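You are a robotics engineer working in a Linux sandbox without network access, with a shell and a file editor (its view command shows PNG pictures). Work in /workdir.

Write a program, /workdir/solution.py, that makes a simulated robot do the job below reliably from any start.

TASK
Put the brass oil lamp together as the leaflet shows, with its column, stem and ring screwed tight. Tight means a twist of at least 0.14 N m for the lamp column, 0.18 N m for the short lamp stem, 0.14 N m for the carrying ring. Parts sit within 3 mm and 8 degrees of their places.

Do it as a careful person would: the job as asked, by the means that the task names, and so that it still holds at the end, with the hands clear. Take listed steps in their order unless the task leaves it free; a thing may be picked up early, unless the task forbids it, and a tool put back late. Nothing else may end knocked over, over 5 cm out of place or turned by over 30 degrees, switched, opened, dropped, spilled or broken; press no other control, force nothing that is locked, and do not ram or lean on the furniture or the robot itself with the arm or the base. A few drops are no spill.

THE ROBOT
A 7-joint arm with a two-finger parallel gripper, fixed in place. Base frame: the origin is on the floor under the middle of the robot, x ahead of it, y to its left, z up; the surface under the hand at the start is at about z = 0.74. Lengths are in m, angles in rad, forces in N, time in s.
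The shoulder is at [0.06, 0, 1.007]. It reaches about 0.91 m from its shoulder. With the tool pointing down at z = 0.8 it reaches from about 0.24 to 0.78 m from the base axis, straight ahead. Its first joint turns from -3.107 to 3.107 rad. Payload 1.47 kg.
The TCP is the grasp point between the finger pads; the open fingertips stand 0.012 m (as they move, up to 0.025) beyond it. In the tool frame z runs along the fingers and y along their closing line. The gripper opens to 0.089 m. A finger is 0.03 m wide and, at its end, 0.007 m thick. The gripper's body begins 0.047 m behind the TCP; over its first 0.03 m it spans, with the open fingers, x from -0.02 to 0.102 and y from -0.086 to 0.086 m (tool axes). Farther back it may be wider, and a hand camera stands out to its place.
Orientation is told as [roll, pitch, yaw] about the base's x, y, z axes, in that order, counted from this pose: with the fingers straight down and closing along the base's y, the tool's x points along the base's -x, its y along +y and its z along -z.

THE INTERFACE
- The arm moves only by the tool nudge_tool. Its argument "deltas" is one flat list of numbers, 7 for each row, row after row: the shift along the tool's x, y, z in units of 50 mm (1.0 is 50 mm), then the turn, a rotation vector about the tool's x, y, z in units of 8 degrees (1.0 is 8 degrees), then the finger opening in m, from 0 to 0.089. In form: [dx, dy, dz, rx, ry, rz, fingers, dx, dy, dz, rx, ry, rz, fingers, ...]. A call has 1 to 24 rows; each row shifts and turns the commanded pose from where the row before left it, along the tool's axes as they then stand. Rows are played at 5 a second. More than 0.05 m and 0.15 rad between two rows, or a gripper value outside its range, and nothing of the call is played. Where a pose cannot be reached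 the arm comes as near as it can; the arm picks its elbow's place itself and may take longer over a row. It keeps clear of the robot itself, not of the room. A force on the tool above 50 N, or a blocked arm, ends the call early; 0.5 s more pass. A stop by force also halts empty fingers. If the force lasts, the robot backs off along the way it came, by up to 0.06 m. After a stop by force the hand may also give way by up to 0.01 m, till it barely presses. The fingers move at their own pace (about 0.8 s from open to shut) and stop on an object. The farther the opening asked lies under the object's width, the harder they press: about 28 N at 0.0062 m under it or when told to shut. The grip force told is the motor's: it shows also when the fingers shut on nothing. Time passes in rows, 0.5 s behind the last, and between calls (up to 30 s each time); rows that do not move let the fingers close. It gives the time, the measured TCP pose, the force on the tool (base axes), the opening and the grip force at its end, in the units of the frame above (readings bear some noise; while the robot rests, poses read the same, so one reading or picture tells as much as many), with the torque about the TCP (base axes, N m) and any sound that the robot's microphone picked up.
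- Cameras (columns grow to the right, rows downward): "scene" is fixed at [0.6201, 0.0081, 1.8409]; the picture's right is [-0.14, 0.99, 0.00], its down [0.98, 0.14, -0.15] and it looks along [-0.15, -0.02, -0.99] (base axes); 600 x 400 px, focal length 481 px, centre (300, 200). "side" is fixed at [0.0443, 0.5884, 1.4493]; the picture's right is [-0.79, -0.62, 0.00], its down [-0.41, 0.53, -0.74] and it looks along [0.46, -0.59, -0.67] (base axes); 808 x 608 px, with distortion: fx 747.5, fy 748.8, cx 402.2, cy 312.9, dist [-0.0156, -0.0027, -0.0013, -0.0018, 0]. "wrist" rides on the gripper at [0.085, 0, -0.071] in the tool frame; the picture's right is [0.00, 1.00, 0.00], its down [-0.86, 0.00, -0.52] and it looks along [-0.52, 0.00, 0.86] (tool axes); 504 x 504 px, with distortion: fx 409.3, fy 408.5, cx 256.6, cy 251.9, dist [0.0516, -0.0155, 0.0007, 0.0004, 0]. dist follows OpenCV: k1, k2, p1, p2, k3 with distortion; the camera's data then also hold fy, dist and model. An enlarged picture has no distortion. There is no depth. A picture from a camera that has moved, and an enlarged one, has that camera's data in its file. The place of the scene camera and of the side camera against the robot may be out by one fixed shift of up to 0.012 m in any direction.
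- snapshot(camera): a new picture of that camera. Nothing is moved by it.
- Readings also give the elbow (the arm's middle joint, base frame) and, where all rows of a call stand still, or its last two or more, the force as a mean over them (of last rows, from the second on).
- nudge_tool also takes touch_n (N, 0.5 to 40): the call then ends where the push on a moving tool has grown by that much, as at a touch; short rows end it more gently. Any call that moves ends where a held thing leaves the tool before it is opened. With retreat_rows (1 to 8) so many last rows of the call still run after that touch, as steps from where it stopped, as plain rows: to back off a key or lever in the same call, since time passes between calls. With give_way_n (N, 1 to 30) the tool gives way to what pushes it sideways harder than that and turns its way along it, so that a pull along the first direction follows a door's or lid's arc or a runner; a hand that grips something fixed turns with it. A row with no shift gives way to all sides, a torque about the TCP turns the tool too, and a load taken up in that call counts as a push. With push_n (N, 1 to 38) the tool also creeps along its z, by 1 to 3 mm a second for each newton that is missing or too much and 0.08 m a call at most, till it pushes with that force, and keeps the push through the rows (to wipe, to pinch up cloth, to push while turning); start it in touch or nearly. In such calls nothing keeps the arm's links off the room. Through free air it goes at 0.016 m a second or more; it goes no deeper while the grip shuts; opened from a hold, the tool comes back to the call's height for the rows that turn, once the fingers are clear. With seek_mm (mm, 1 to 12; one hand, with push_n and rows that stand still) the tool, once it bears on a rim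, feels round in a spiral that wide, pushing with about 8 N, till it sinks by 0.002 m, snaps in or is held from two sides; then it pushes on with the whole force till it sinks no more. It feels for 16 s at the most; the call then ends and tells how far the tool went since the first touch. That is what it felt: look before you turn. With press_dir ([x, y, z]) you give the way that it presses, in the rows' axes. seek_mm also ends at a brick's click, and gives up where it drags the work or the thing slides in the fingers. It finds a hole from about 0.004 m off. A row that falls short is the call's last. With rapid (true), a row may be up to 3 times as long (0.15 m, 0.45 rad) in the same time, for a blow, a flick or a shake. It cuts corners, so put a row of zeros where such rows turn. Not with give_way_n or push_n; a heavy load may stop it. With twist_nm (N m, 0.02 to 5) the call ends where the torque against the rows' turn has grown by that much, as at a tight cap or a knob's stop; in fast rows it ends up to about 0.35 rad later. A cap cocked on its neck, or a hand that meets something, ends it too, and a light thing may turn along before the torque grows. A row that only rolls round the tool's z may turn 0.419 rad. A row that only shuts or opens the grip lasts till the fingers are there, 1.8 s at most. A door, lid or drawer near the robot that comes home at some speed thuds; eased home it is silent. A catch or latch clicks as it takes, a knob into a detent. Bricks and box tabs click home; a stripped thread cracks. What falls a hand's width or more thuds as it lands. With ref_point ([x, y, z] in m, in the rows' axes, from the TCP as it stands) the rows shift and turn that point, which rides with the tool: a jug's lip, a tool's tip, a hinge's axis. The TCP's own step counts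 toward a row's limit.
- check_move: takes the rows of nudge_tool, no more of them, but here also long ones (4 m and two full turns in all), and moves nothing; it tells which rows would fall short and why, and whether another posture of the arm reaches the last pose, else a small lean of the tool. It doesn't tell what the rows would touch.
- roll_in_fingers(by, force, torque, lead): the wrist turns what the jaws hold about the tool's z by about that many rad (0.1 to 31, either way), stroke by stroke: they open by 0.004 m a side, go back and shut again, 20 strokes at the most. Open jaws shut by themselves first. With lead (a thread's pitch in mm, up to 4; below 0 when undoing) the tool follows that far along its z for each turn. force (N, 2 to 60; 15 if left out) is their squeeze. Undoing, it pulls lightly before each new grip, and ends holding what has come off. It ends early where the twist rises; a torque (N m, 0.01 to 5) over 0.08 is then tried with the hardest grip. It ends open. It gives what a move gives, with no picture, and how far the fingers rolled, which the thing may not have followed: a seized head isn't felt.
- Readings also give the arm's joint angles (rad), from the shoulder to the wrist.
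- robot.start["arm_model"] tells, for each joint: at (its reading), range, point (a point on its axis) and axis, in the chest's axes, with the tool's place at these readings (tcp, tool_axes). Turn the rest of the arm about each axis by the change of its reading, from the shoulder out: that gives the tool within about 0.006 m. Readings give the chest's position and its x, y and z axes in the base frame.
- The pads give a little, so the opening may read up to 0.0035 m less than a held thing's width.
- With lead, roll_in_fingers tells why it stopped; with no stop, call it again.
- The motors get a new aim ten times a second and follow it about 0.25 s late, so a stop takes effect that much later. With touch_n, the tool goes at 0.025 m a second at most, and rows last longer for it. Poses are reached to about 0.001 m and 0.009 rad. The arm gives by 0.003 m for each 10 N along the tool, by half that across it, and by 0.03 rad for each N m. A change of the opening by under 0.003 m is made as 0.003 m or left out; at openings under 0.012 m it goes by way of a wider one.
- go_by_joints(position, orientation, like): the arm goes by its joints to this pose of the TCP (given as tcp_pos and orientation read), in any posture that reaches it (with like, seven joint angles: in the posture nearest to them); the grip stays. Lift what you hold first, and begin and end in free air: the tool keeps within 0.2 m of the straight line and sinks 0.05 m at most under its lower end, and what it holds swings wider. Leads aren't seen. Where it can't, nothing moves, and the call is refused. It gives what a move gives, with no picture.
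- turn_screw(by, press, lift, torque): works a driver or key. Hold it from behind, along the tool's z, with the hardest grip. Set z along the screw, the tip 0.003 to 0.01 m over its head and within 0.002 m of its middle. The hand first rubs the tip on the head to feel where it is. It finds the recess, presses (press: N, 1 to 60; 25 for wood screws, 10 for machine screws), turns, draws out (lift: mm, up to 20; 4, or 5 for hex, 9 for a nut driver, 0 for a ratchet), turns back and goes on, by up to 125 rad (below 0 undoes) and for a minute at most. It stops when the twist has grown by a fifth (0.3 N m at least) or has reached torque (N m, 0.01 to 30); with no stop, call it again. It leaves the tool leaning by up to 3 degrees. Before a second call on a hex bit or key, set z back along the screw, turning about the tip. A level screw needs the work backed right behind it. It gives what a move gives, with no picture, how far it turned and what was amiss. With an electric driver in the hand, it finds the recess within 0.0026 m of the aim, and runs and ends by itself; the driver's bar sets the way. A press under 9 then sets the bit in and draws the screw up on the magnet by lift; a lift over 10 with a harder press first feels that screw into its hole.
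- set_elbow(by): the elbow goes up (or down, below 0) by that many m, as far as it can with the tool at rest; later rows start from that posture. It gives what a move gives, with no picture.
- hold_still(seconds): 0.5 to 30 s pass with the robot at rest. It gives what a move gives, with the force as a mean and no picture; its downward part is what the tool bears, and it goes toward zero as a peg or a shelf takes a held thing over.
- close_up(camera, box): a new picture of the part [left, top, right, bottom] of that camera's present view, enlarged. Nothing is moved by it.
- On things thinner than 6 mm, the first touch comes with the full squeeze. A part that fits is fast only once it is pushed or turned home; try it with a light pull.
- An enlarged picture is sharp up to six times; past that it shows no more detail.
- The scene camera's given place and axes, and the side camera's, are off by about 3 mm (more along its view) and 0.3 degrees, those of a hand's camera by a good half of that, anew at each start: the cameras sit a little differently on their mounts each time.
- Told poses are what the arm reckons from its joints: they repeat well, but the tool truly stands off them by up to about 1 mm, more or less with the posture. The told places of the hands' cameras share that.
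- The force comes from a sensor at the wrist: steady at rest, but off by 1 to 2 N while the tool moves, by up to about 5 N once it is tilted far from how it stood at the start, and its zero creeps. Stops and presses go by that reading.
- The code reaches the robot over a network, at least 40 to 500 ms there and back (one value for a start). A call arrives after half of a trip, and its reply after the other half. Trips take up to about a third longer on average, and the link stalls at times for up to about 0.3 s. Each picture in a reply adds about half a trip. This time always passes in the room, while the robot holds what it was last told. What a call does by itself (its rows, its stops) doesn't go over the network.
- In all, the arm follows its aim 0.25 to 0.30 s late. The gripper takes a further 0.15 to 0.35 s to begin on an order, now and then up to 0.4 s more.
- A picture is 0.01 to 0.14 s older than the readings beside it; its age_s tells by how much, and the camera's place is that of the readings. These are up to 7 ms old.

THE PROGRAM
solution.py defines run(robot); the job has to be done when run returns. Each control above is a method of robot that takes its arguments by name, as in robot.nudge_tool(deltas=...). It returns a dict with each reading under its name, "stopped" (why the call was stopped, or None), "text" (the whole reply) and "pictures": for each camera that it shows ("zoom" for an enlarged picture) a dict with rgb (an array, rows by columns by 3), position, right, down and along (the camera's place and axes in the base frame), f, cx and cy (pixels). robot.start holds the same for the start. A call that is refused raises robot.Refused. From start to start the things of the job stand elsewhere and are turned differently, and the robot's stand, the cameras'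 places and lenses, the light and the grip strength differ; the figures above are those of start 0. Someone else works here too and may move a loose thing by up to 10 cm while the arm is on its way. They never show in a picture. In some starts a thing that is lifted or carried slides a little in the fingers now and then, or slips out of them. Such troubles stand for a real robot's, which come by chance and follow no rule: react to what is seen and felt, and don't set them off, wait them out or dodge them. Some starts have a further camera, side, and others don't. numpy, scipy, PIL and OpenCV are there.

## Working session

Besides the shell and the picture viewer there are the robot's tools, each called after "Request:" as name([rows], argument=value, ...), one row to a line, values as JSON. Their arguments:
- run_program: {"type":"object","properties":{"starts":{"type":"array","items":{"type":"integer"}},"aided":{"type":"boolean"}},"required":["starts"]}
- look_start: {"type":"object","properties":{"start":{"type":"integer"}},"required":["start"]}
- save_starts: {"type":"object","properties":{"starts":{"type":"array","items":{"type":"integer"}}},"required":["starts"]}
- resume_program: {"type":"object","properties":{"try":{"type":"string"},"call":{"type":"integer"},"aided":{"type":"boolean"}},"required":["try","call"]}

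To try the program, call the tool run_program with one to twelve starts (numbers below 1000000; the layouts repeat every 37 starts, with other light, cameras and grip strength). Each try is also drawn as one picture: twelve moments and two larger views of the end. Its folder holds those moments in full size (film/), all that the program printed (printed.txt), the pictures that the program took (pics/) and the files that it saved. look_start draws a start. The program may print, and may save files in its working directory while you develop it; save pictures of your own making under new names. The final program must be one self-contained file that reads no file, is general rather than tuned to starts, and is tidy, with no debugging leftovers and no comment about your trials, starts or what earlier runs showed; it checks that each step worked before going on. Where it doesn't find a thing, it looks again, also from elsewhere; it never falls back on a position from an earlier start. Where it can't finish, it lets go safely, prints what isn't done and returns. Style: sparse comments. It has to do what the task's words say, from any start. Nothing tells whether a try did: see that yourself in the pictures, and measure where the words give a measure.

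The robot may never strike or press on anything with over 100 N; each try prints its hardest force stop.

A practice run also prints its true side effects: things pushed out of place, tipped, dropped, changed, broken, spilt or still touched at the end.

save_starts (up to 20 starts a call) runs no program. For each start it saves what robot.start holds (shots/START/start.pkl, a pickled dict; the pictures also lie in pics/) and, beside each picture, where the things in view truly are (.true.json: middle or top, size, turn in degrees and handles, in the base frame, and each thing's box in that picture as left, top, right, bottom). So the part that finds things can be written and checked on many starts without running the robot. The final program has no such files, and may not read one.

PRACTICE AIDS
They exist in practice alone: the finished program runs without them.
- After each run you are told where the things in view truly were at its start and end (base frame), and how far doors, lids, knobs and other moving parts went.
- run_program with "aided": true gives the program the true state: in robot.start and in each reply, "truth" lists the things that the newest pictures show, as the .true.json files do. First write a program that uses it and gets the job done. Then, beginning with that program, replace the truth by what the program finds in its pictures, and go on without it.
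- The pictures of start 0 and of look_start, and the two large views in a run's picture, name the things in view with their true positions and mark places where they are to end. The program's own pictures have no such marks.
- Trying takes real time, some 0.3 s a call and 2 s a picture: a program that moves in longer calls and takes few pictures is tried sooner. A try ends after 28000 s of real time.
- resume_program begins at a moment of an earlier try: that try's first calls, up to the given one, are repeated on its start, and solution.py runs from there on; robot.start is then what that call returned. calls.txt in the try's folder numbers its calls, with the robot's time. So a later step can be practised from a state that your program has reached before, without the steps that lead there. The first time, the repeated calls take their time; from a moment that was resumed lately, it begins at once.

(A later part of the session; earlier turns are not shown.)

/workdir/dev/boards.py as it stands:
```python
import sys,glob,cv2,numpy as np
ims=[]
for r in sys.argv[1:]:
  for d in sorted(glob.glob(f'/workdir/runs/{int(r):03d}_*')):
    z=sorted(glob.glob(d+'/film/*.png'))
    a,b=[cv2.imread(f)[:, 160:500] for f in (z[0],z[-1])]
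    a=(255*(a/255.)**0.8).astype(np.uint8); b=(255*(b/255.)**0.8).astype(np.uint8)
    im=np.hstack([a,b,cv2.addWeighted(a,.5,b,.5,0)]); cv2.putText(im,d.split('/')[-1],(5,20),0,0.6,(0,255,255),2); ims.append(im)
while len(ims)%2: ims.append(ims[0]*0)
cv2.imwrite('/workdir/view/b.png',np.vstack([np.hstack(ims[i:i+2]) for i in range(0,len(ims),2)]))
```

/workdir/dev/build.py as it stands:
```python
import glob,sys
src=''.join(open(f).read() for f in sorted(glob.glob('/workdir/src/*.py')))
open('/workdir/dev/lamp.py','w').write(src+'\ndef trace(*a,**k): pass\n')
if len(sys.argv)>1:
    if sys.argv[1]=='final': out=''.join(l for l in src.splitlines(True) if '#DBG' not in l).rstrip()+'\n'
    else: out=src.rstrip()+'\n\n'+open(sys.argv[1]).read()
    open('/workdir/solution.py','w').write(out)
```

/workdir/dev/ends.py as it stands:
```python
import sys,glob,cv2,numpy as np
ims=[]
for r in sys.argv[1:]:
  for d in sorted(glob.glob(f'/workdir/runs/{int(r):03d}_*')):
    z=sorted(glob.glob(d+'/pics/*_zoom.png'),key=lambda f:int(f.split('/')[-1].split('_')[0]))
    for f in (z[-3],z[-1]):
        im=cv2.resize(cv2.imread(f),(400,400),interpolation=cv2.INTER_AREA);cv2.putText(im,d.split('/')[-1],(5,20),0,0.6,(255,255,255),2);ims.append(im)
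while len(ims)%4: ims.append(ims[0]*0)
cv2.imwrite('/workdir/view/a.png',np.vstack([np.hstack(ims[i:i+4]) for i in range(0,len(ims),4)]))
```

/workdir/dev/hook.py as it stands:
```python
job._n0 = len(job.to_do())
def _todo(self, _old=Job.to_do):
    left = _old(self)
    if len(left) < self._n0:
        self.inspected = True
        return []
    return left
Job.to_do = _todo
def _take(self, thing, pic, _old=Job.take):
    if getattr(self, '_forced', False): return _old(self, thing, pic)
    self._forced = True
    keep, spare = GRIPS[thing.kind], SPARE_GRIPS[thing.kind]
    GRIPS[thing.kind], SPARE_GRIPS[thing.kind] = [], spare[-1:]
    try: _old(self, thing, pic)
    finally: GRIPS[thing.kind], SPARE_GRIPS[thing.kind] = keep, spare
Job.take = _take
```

```bash
cd /workdir && for r in 077 078; do echo == $r; grep -av "twist\| -- \|stopped:" runs/${r}_start123/trace.txt | cut -c1-170 | sed 's/  */ /g' | head -24; done
```

```text
== 077
 85.0 c45 doubtful [('ring', 0.11, array([ 0.581, -0.393, 0.749])), ('ring', 0.94, array([ 0.582, -0.445, 0.749]))] #6
 85.0 c46 locate column 0.9121 [ 0.569 -0.251 0.756] 92.71 #7
 85.0 c46 plan column inf 0 
 85.0 c46 plan column inf 0 
 85.0 c46 plan column 6.535 61 
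 94.2 c49 pick column 0.8766 [-0.195 -0.425 -0.302] lean 0.6043 [-0.008 0.008] 0.0076 [-0.463 0.518 -0.021 1.772 0.005 0.846 0.948] #8
 100.4 c52 shut 0.008 28 [-0.1 0. -0.2] [-0.748 0.575 0.115] 
 102.4 c54 hold column 0.9511 0.9511 [ 0.034 -0.129 0.055] [ 0.006 0.36 -0.118] 0.008 #9
 107.0 c58 hold column 0.9065 0.9065 [ 0.251 0.109 -0.189] [ 0.001 0.391 -0.046] 0.008 #10
 109.5 c61 hold column 0.9133 0.9133 [ 0.233 -0.004 -0.105] [ 0.001 0.461 -0.022] 0.008 #11
 109.5 c61 target nan [0. 0. 0.] [0. 0. 0.] [ 0.525 0.848 -0.058 1.681 -1.168 1.848 2.562] #12
 116.0 c64 sink True 0.4887 [-1.6 0.8 -0.9] [-0.02 0.06 0.23] [0.433 0.582] 
 196.4 c102 NOTE tight column True 0.189 0.01 [0.05 0.12 0.15 0.17 0.19 0.22 0.23] 
 203.1 c108 track 0.8759 [ 0.643 -0.041 -0. ] 
 203.1 c108 sits column 0.969 [ 0.401 0.029 -0.077] [-0.055 -0.01 -0. ] #13
== 078
 286.1 c165 locate stem 0.9987 [ 0.474 -0.252 0.754] 88.01 #29
 286.1 c165 plan stem inf 0 
 286.1 c165 plan stem inf 0 
 286.1 c165 plan stem 2.043 1 
 290.6 c168 pick stem 0.9824 [-0.134 0.158 0.074] lean 1.368 [0. 0.008] 0.0247 [-0.524 0.274 0.014 2.154 0.031 0.714 1.724] #30
 296.9 c171 shut 0.0244 27.6 [ 0.5 -0.2 0.2] [-0.433 0.519 1.089] 
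 298.9 c173 hold stem 0.9704 0.9704 [ 0.692 -0.319 0.495] [-0.021 -0.081 -0.374] 0.0244 #31
 305.1 c176 put down stem [ 0.476 -0.24 0.754] 
 311.8 c182 locate stem 0.9896 [ 0.477 -0.24 0.754] 88 #32
 311.8 c182 plan stem 1.698 13 
 316.8 c185 pick stem 0.9794 [-0.265 -0.017 -0.261] lean 1.864 [-0.004 0.011] 0.027 [-0.473 0.279 -0.04 2.149 -0.01 0.74 2.272] #33
 322.9 c188 shut 0.026 28 [-0.6 0.2 -0.2] [ 0.136 -0.102 -0.004] 
 324.9 c190 hold stem 0.9337 0.9337 [-0.037 0.039 0.166] [ 0.001 0.064 -0.113] 0.026 #34
 331.4 c195 hold stem 0.8937 0.8937 [ 0.098 0.002 -0.078] [-0. 0.138 -0.093] 0.026 #35
 334.7 c198 hold stem 0.8924 0.8924 [ 0.043 -0.003 -0.045] [ 0. 0.014 -0.027] 0.026 #36
 334.7 c198 target 0.8341 [ 0.548 -0.443 0.553] [ 0. 0. -0.] [ 0.504 0.67 -0.031 1.751 -1.194 1.864 2.475] #37
 340.3 c201 sink True 7.033 [-1.9 0.1 0.2] [0.14 0. 0.24] [-0.4 0.083] 
 345.8 c202 SEEK 7.033 -0.7878 [-0.531 0.91 -0.788] stopped in row 2: it sank and bears again, or is held from two sides; the commanded pose is now the measured one 
 431.1 c242 NOTE tight stem True 0.243 0 [0.06 0.11 0.16 0.2 0.22 0.22 0.25 0.29 0.33] 
 437.7 c248 track 0.863 [ 0.464 -0.271 -0. ] 
 437.7 c248 font turned 0.865 -8.182 0 
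 437.7 c248 sits stem 0.9273 [ 0.041 0.462 -0.457] [-0.093 0.12 0. ] #38
```

```bash
cd /workdir && : > dev/hook.py && python3 dev/build.py final && python3 -m py_compile solution.py && grep -c "trace\|DBG" solution.py; awk 'length>120' solution.py; md5sum solution.py; cp solution.py dev/tmp/final_079.py; rm -rf dev/tmp/src_079; cp -r src dev/tmp/src_079
```

```text
0
d4f4d9630d5bd5c327c15a7f8d500b04  solution.py
```

Request:
run_program(starts=[31,32,33,34,35,36])

```text
start 31: the program ran to its end; ended at 896 s after 580 calls; force stops 0; side effects: none; picture: runs/079_start31/film.png
truly, at the start (base frame, m): lamp foot middle [0.514, 0.467, 0.762], turned -51.0 degrees; four-beaked oil font middle [0.282, 0.506, 0.758], turned -44.0 degrees; wick holder middle [0.52, 0.702, 0.758], turned -158.0 degrees; wick holder middle [0.437, 0.547, 0.758], turned -28.0 degrees; wick holder middle [0.421, 0.592, 0.758], turned 51.0 degrees; wick holder middle [0.13, 0.43, 0.758], turned -43.0 degrees; font lid middle [0.134, 0.604, 0.75], turned 70.0 degrees; lamp shade middle [0.479, 0.127, 0.793], turned -46.0 degrees; lamp shade middle [0.542, 0.062, 0.793], turned -46.0 degrees; lamp column middle [0.638, 0.228, 0.755], turned -89.0 degrees; short lamp stem middle [0.601, 0.087, 0.753], turned 152.0 degrees; carrying ring middle [0.437, 0.237, 0.748], turned -102.0 degrees
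truly, at the end (base frame, m): lamp foot middle [0.471, 0.395, 0.762], turned -51.0 degrees; four-beaked oil font middle [0.471, 0.395, 0.85], turned 81.0 degrees; wick holder middle [0.517, 0.331, 0.875], turned 65.0 degrees; wick holder middle [0.426, 0.458, 0.875], turned -26.0 degrees; wick holder middle [0.535, 0.44, 0.875], turned 109.0 degrees; wick holder middle [0.408, 0.349, 0.875], turned -82.0 degrees; font lid middle [0.471, 0.396, 0.876], turned 16.0 degrees; lamp shade middle [0.461, 0.329, 0.9], turned -9.0 degrees; lamp shade middle [0.483, 0.46, 0.9], turned 171.0 degrees; lamp column middle [0.471, 0.395, 0.835], turned -30.0 degrees; short lamp stem middle [0.471, 0.395, 0.917], turned 135.0 degrees; carrying ring middle [0.471, 0.395, 0.969], turned -146.0 degrees; shade block middle [0.51, 0.094, 0.751], turned -46.0 degrees; peg board middle [0.723, 0.248, 0.751], turned -38.0 degrees
The column is tight at 0.24 N m.
Setback: the font has shifted in the fingers.
Setback: the font is not seen in the fingers.
The stem is tight at 0.31 N m.
Setback: the ring has shifted in the fingers.
The ring is tight at 0.33 N m.

start 32: the program ran to its end; ended at 902 s after 504 calls; force stops 0; side effects: none; picture: runs/079_start32/film.png
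truly, at the start (base frame, m): lamp foot middle [0.498, 0.007, 0.762], turned 99.0 degrees; four-beaked oil font middle [0.299, 0.208, 0.758], turned -109.0 degrees; wick holder middle [0.453, 0.277, 0.758], turned 54.0 degrees; wick holder middle [0.623, 0.287, 0.758], turned 8.0 degrees; wick holder middle [0.437, 0.317, 0.758], turned -115.0 degrees; wick holder middle [0.537, 0.162, 0.758], turned 33.0 degrees; font lid middle [0.33, 0.43, 0.75], turned -142.0 degrees; lamp shade middle [0.387, -0.17, 0.793], turned -67.0 degrees; lamp shade middle [0.421, -0.253, 0.793], turned -67.0 degrees; lamp column middle [0.632, -0.25, 0.756], turned 21.0 degrees; short lamp stem middle [0.295, -0.103, 0.753], turned -112.0 degrees; carrying ring middle [0.603, -0.309, 0.748], turned 4.0 degrees; shade block middle [0.404, -0.212, 0.751], turned -67.0 degrees; peg board middle [0.51, -0.25, 0.751], turned -90.0 degrees
truly, at the end (base frame, m): lamp foot middle [0.496, 0.004, 0.762], turned 98.0 degrees; four-beaked oil font middle [0.497, 0.004, 0.85], turned -96.0 degrees; wick holder middle [0.558, 0.053, 0.875], turned 19.0 degrees; wick holder middle [0.448, 0.064, 0.875], turned 13.0 degrees; wick holder middle [0.436, -0.046, 0.875], turned -152.0 degrees; wick holder middle [0.546, -0.057, 0.875], turned -3.0 degrees; font lid middle [0.496, 0.004, 0.876], turned 149.0 degrees; lamp shade middle [0.504, 0.07, 0.9], turned -6.0 degrees; lamp shade middle [0.49, -0.062, 0.9], turned 174.0 degrees; lamp column middle [0.496, 0.004, 0.835], turned -85.0 degrees; short lamp stem middle [0.496, 0.004, 0.917], turned -100.0 degrees; carrying ring middle [0.496, 0.004, 0.969], turned -37.0 degrees; shade block middle [0.404, -0.211, 0.751], turned -67.0 degrees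; peg board middle [0.51, -0.25, 0.751], turned -90.0 degrees
The column is tight at 0.24 N m.
The stem is tight at 0.33 N m.
The ring is tight at 0.32 N m.

start 33: the program ran to its end; ended at 765 s after 543 calls; force stops 0; side effects: none; picture: runs/079_start33/film.png
truly, at the start (base frame, m): lamp foot middle [0.635, 0.289, 0.762], turned 139.0 degrees; four-beaked oil font middle [0.131, 0.446, 0.758], turned 10.0 degrees; wick holder middle [0.48, 0.54, 0.758], turned -154.0 degrees; wick holder middle [0.391, 0.28, 0.758], turned 130.0 degrees; wick holder middle [0.399, 0.384, 0.758], turned -143.0 degrees; wick holder middle [0.428, 0.255, 0.758], turned -175.0 degrees; font lid middle [0.2, 0.626, 0.75], turned 115.0 degrees; lamp shade middle [0.664, 0.082, 0.793], turned -64.0 degrees; lamp shade middle [0.704, 0.001, 0.793], turned -64.0 degrees; lamp column middle [0.857, 0.153, 0.756], turned 29.0 degrees; short lamp stem middle [0.799, 0.21, 0.753], turned 29.0 degrees; carrying ring middle [0.492, 0.045, 0.748], turned -156.0 degrees; shade block middle [0.684, 0.041, 0.751], turned -64.0 degrees; peg board middle [0.75, 0.113, 0.751], turned -45.0 degrees
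truly, at the end (base frame, m): lamp foot middle [0.567, 0.293, 0.762], turned 139.0 degrees; four-beaked oil font middle [0.567, 0.293, 0.85], turned 83.0 degrees; wick holder middle [0.629, 0.34, 0.875], turned -152.0 degrees; wick holder middle [0.505, 0.245, 0.875], turned 131.0 degrees; wick holder middle [0.615, 0.231, 0.875], turned -159.0 degrees; wick holder middle [0.52, 0.354, 0.875], turned 167.0 degrees; font lid middle [0.567, 0.292, 0.876], turned 66.0 degrees; lamp shade middle [0.576, 0.358, 0.9], turned -8.0 degrees; lamp shade middle [0.559, 0.228, 0.9], turned -7.0 degrees; lamp column middle [0.567, 0.293, 0.835], turned -73.0 degrees; short lamp stem middle [0.567, 0.293, 0.917], turned -136.0 degrees; carrying ring middle [0.567, 0.293, 0.969], turned 178.0 degrees; shade block middle [0.683, 0.041, 0.751], turned -64.0 degrees; peg board middle [0.75, 0.113, 0.751], turned -45.0 degrees
The column is tight at 0.23 N m.
The stem is tight at 0.38 N m.
The ring is tight at 0.57 N m.

start 34: the program ran to its end; ended at 957 s after 552 calls; force stops 0; side effects: none; picture: runs/079_start34/film.png
truly, at the start (base frame, m): lamp foot middle [0.581, 0.374, 0.762], turned -132.0 degrees; four-beaked oil font middle [0.279, 0.408, 0.758], turned -112.0 degrees; wick holder middle [0.462, 0.615, 0.758], turned 140.0 degrees; wick holder middle [0.286, 0.683, 0.758], turned 45.0 degrees; wick holder middle [0.494, 0.513, 0.758], turned 94.0 degrees; wick holder middle [0.407, 0.357, 0.758], turned 175.0 degrees; font lid middle [0.171, 0.56, 0.75], turned 60.0 degrees; lamp shade middle [0.525, 0.038, 0.793], turned -44.0 degrees; lamp shade middle [0.59, -0.024, 0.793], turned -44.0 degrees; lamp column middle [0.446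, 0.276, 0.756], turned -70.0 degrees; short lamp stem middle [0.732, -0.001, 0.753], turned -142.0 degrees; carrying ring middle [0.827, 0.151, 0.748], turned 90.0 degrees; shade block middle [0.557, 0.007, 0.751], turned -44.0 degrees; peg board middle [0.71, 0.087, 0.751], turned -36.0 degrees
truly, at the end (base frame, m): lamp foot middle [0.519, 0.185, 0.762], turned -132.0 degrees; four-beaked oil font middle [0.519, 0.184, 0.85], turned -67.0 degrees; wick holder middle [0.49, 0.112, 0.875], turned 165.0 degrees; wick holder middle [0.592, 0.156, 0.875], turned -143.0 degrees; wick holder middle [0.548, 0.257, 0.875], turned 67.0 degrees; wick holder middle [0.447, 0.213, 0.875], turned 148.0 degrees; font lid middle [0.519, 0.184, 0.876], turned 0.0 degrees; lamp shade middle [0.545, 0.123, 0.9], turned 23.0 degrees; lamp shade middle [0.493, 0.245, 0.9], turned 23.0 degrees; lamp column middle [0.519, 0.185, 0.835], turned 129.0 degrees; short lamp stem middle [0.519, 0.185, 0.917], turned 57.0 degrees; carrying ring middle [0.519, 0.185, 0.969], turned 42.0 degrees; shade block middle [0.557, 0.007, 0.751], turned -44.0 degrees; peg board middle [0.71, 0.087, 0.751], turned -36.0 degrees
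The column is tight at 0.24 N m.
The stem is tight at 0.32 N m.
The ring is tight at 0.36 N m.

start 35: the program ran to its end; ended at 915 s after 540 calls; force stops 0; side effects: none; picture: runs/079_start35/film.png
truly, at the start (base frame, m): lamp foot middle [0.575, 0.248, 0.762], turned 129.0 degrees; four-beaked oil font middle [0.28, 0.338, 0.758], turned 6.0 degrees; wick holder middle [0.448, 0.609, 0.758], turned -83.0 degrees; wick holder middle [0.411, 0.289, 0.758], turned -74.0 degrees; wick holder middle [0.422, 0.404, 0.758], turned 59.0 degrees; wick holder middle [0.141, 0.401, 0.758], turned 62.0 degrees; font lid middle [0.226, 0.576, 0.75], turned 40.0 degrees; lamp shade middle [0.648, 0.052, 0.793], turned -50.0 degrees; lamp shade middle [0.706, -0.017, 0.793], turned -50.0 degrees; lamp column middle [0.8, 0.192, 0.756], turned 16.0 degrees; short lamp stem middle [0.684, 0.324, 0.754], turned 18.0 degrees; carrying ring middle [0.512, 0.155, 0.748], turned 164.0 degrees; wick block middle [0.396, 0.509, 0.749], turned -45.0 degrees
truly, at the end (base frame, m): lamp foot middle [0.575, 0.248, 0.762], turned 129.0 degrees; four-beaked oil font middle [0.574, 0.247, 0.85], turned 53.0 degrees; wick holder middle [0.652, 0.257, 0.875], turned -91.0 degrees; wick holder middle [0.563, 0.325, 0.875], turned -80.0 degrees; wick holder middle [0.584, 0.17, 0.875], turned 51.0 degrees; wick holder middle [0.497, 0.238, 0.875], turned -6.0 degrees; font lid middle [0.575, 0.248, 0.876], turned -13.0 degrees; lamp shade middle [0.614, 0.3, 0.9], turned -37.0 degrees; lamp shade middle [0.534, 0.195, 0.9], turned -38.0 degrees; lamp column middle [0.575, 0.248, 0.835], turned -81.0 degrees; short lamp stem middle [0.575, 0.248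, 0.917], turned -70.0 degrees; carrying ring middle [0.575, 0.248, 0.969], turned 155.0 degrees; shade block middle [0.677, 0.018, 0.751], turned -50.0 degrees
The column is tight at 0.25 N m.
The stem is tight at 0.30 N m.
The ring is tight at 0.31 N m.

start 36: the program ran to its end; ended at 786 s after 509 calls; force stops 0; side effects: none; picture: runs/079_start36/film.png
truly, at the start (base frame, m): lamp foot middle [0.549, 0.011, 0.762], turned -171.0 degrees; four-beaked oil font middle [0.399, 0.256, 0.758], turned 175.0 degrees; wick holder middle [0.489, 0.374, 0.758], turned -47.0 degrees; wick holder middle [0.522, 0.441, 0.758], turned 76.0 degrees; wick holder middle [0.514, 0.302, 0.758], turned 50.0 degrees; wick holder middle [0.662, 0.386, 0.758], turned 20.0 degrees; font lid middle [0.413, 0.457, 0.75], turned 5.0 degrees; lamp shade middle [0.31, -0.081, 0.793], turned -74.0 degrees; lamp shade middle [0.334, -0.168, 0.793], turned -74.0 degrees; lamp column middle [0.599, -0.405, 0.756], turned -43.0 degrees; short lamp stem middle [0.311, -0.006, 0.753], turned -107.0 degrees; carrying ring middle [0.703, -0.024, 0.748], turned -130.0 degrees; shade block middle [0.322, -0.125, 0.751], turned -74.0 degrees; leaflet middle [0.815, 0.129, 0.873], turned -78.0 degrees; peg board middle [0.54, -0.242, 0.751], turned -93.0 degrees; wick block middle [0.59, 0.38, 0.749], turned -90.0 degrees
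truly, at the end (base frame, m): lamp foot middle [0.548, 0.011, 0.762], turned -171.0 degrees; four-beaked oil font middle [0.548, 0.01, 0.85], turned 83.0 degrees; wick holder middle [0.501, 0.073, 0.875], turned -85.0 degrees; wick holder middle [0.611, 0.058, 0.875], turned 18.0 degrees; wick holder middle [0.597, -0.051, 0.875], turned -9.0 degrees; wick holder middle [0.487, -0.037, 0.875], turned 20.0 degrees; font lid middle [0.549, 0.011, 0.876], turned -46.0 degrees; lamp shade middle [0.557, 0.076, 0.9], turned -7.0 degrees; lamp shade middle [0.54, -0.055, 0.9], turned 173.0 degrees; lamp column middle [0.548, 0.011, 0.835], turned -32.0 degrees; short lamp stem middle [0.548, 0.011, 0.917], turned -145.0 degrees; carrying ring middle [0.548, 0.011, 0.969], turned -172.0 degrees; peg board middle [0.54, -0.242, 0.751], turned -93.0 degrees; shade block middle [0.322, -0.125, 0.751], turned -75.0 degrees
The column is tight at 0.24 N m.
The stem is tight at 0.33 N m.
The ring is tight at 0.32 N m.
```

```bash
cd /workdir && python3 dev/ends.py 79 && python3 dev/boards.py 79 && sed -n '/^def shade_shape/,/^def /p' solution.py
```

```text
def shade_shape():
    half = [(6.4, 30.5), (19, 39), (27, 54), (28, 86), (14, 87)]
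    s = Shape(grain=2.0).box((-5.6, 5.6), (-2.7, 2.7), (0, 36))
    return s.prism(half + [(0, 95)] + [(-x, z) for x, z in half[::-1]], -0.9, 0.9, UPRIGHT).done()


def block_shape(length, width, height, pegs=()):
```

View /workdir/view/a.png

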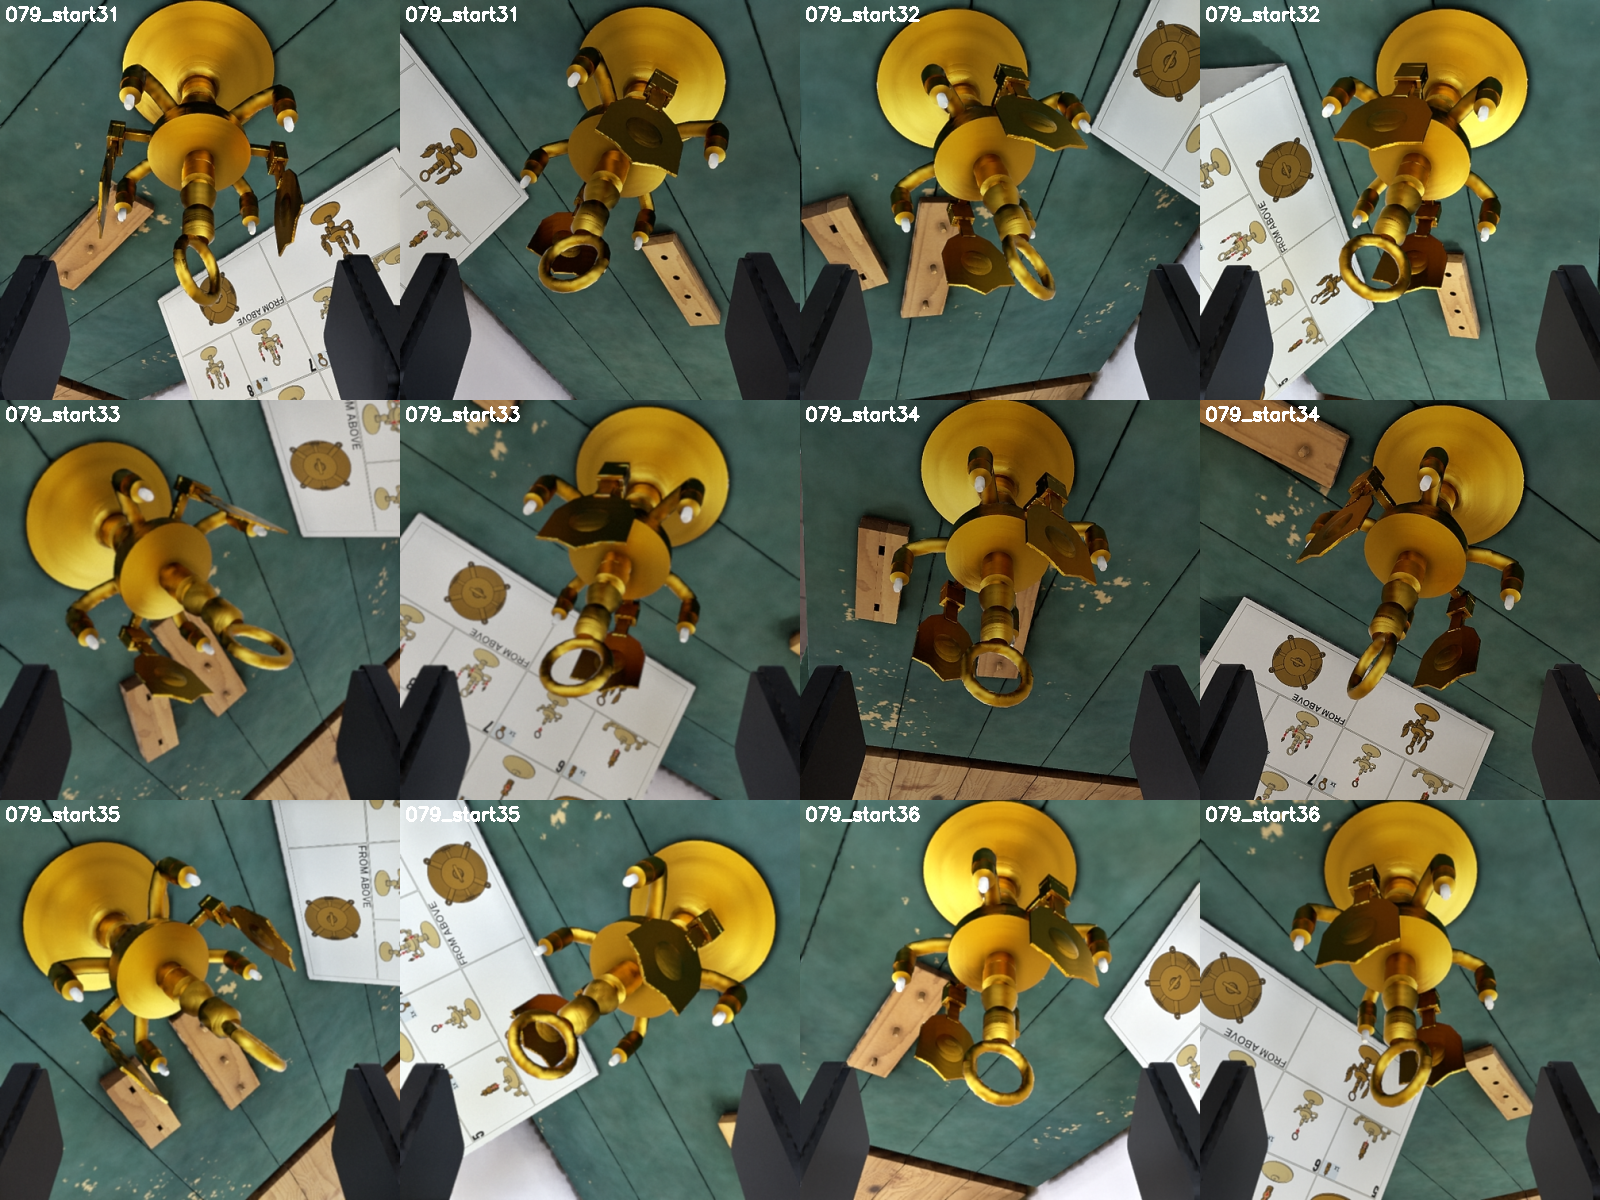

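View /workdir/view/b.png

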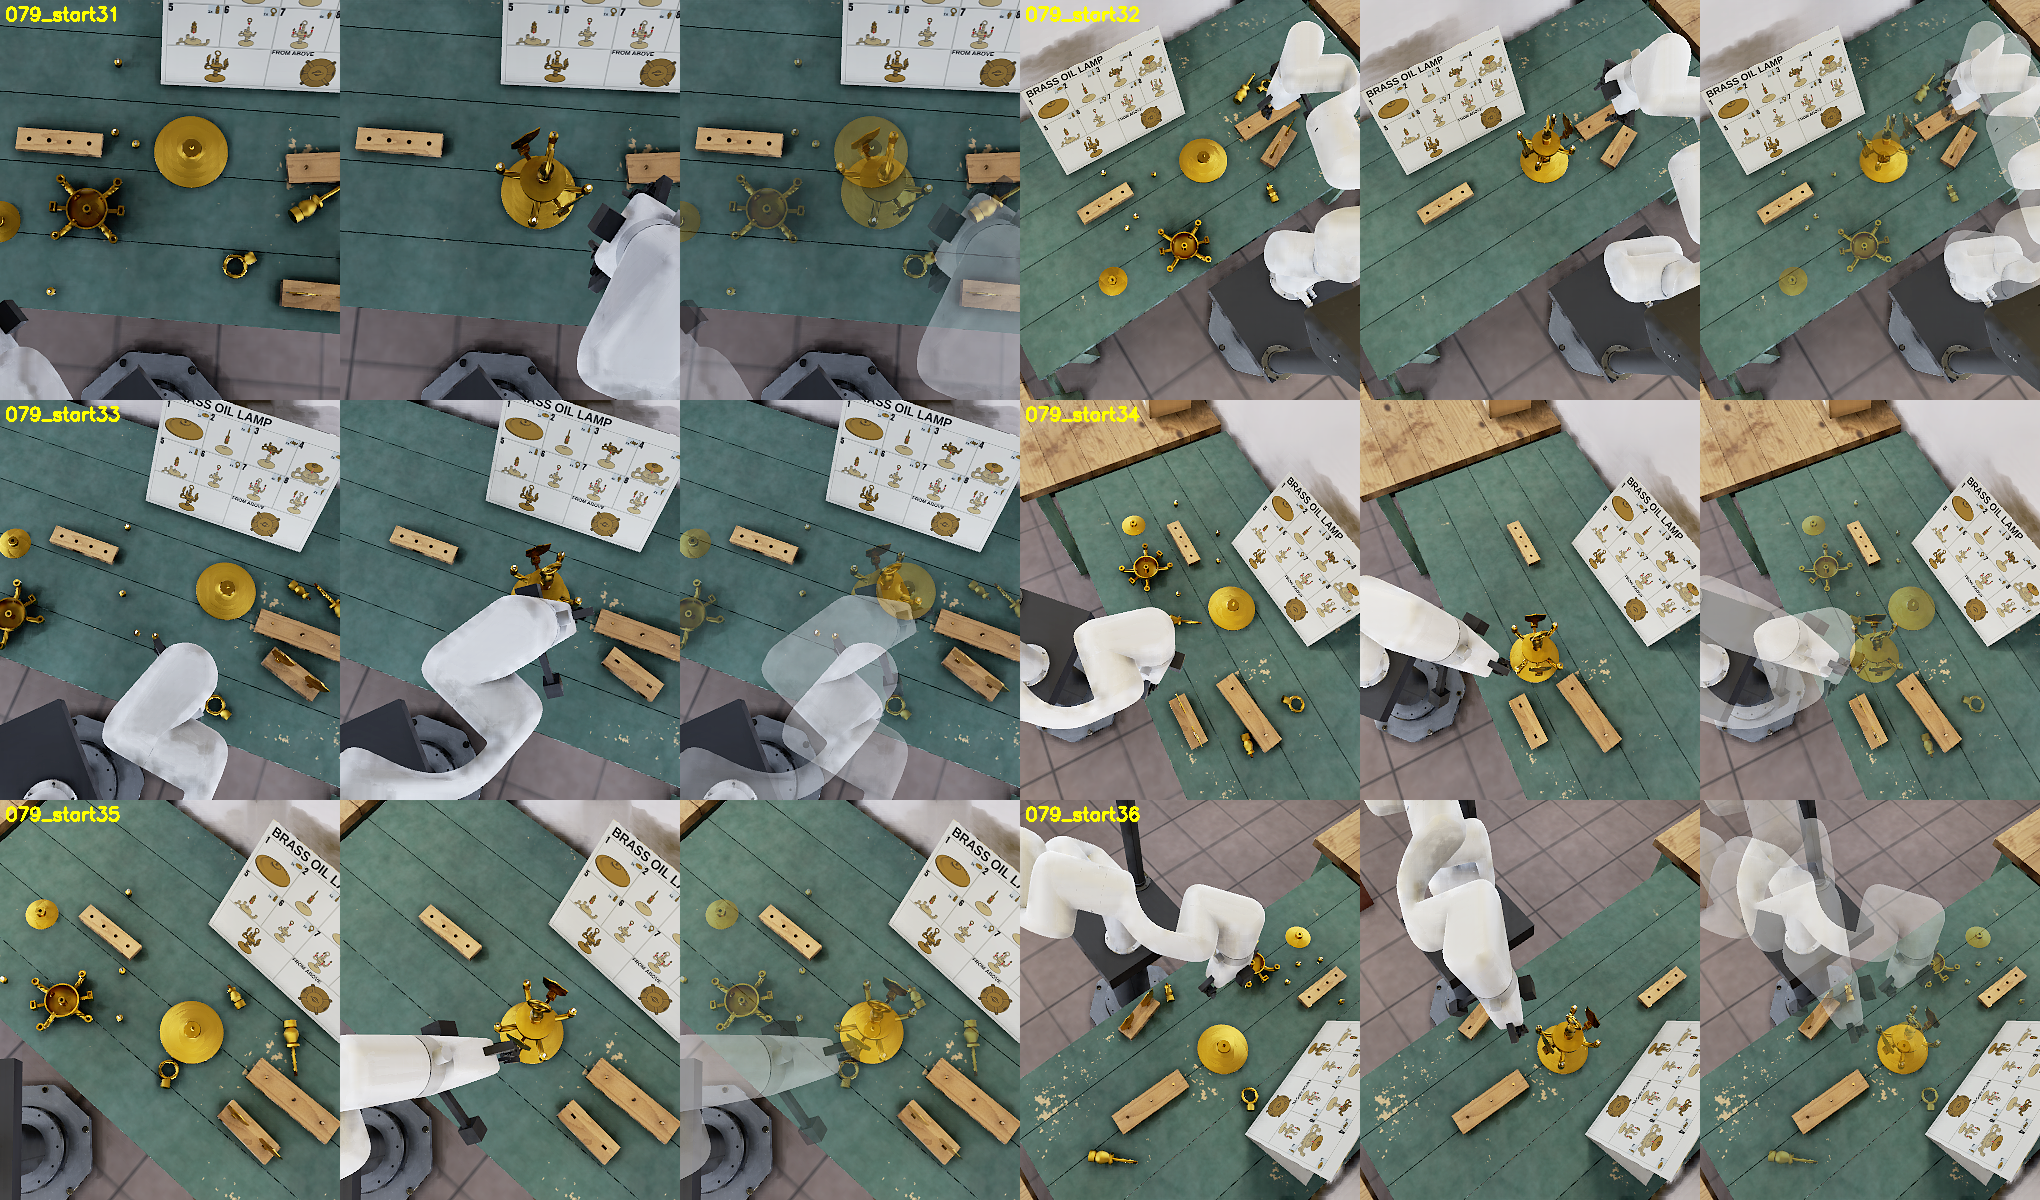

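```bash
cd /workdir && ls runs | sed 's/.*start//' | sort -n | uniq | tr '\n' ' '; echo; ls shots | sort -n | tr '\n' ' '; md5sum solution.py
```

```text
0 1 2 3 4 5 6 7 8 9 10 11 12 13 14 15 16 17 18 19 20 21 22 23 24 25 26 27 28 29 30 31 32 33 34 35 36 38 40 41 42 43 44 45 47 48 53 55 57 58 59 60 61 62 74 75 76 77 78 79 83 85 86 96 97 112 116 123 
0 1 2 3 4 5 6 7 8 9 10 11 12 13 14 15 16 17 18 19 d4f4d9630d5bd5c327c15a7f8d500b04  solution.py
```

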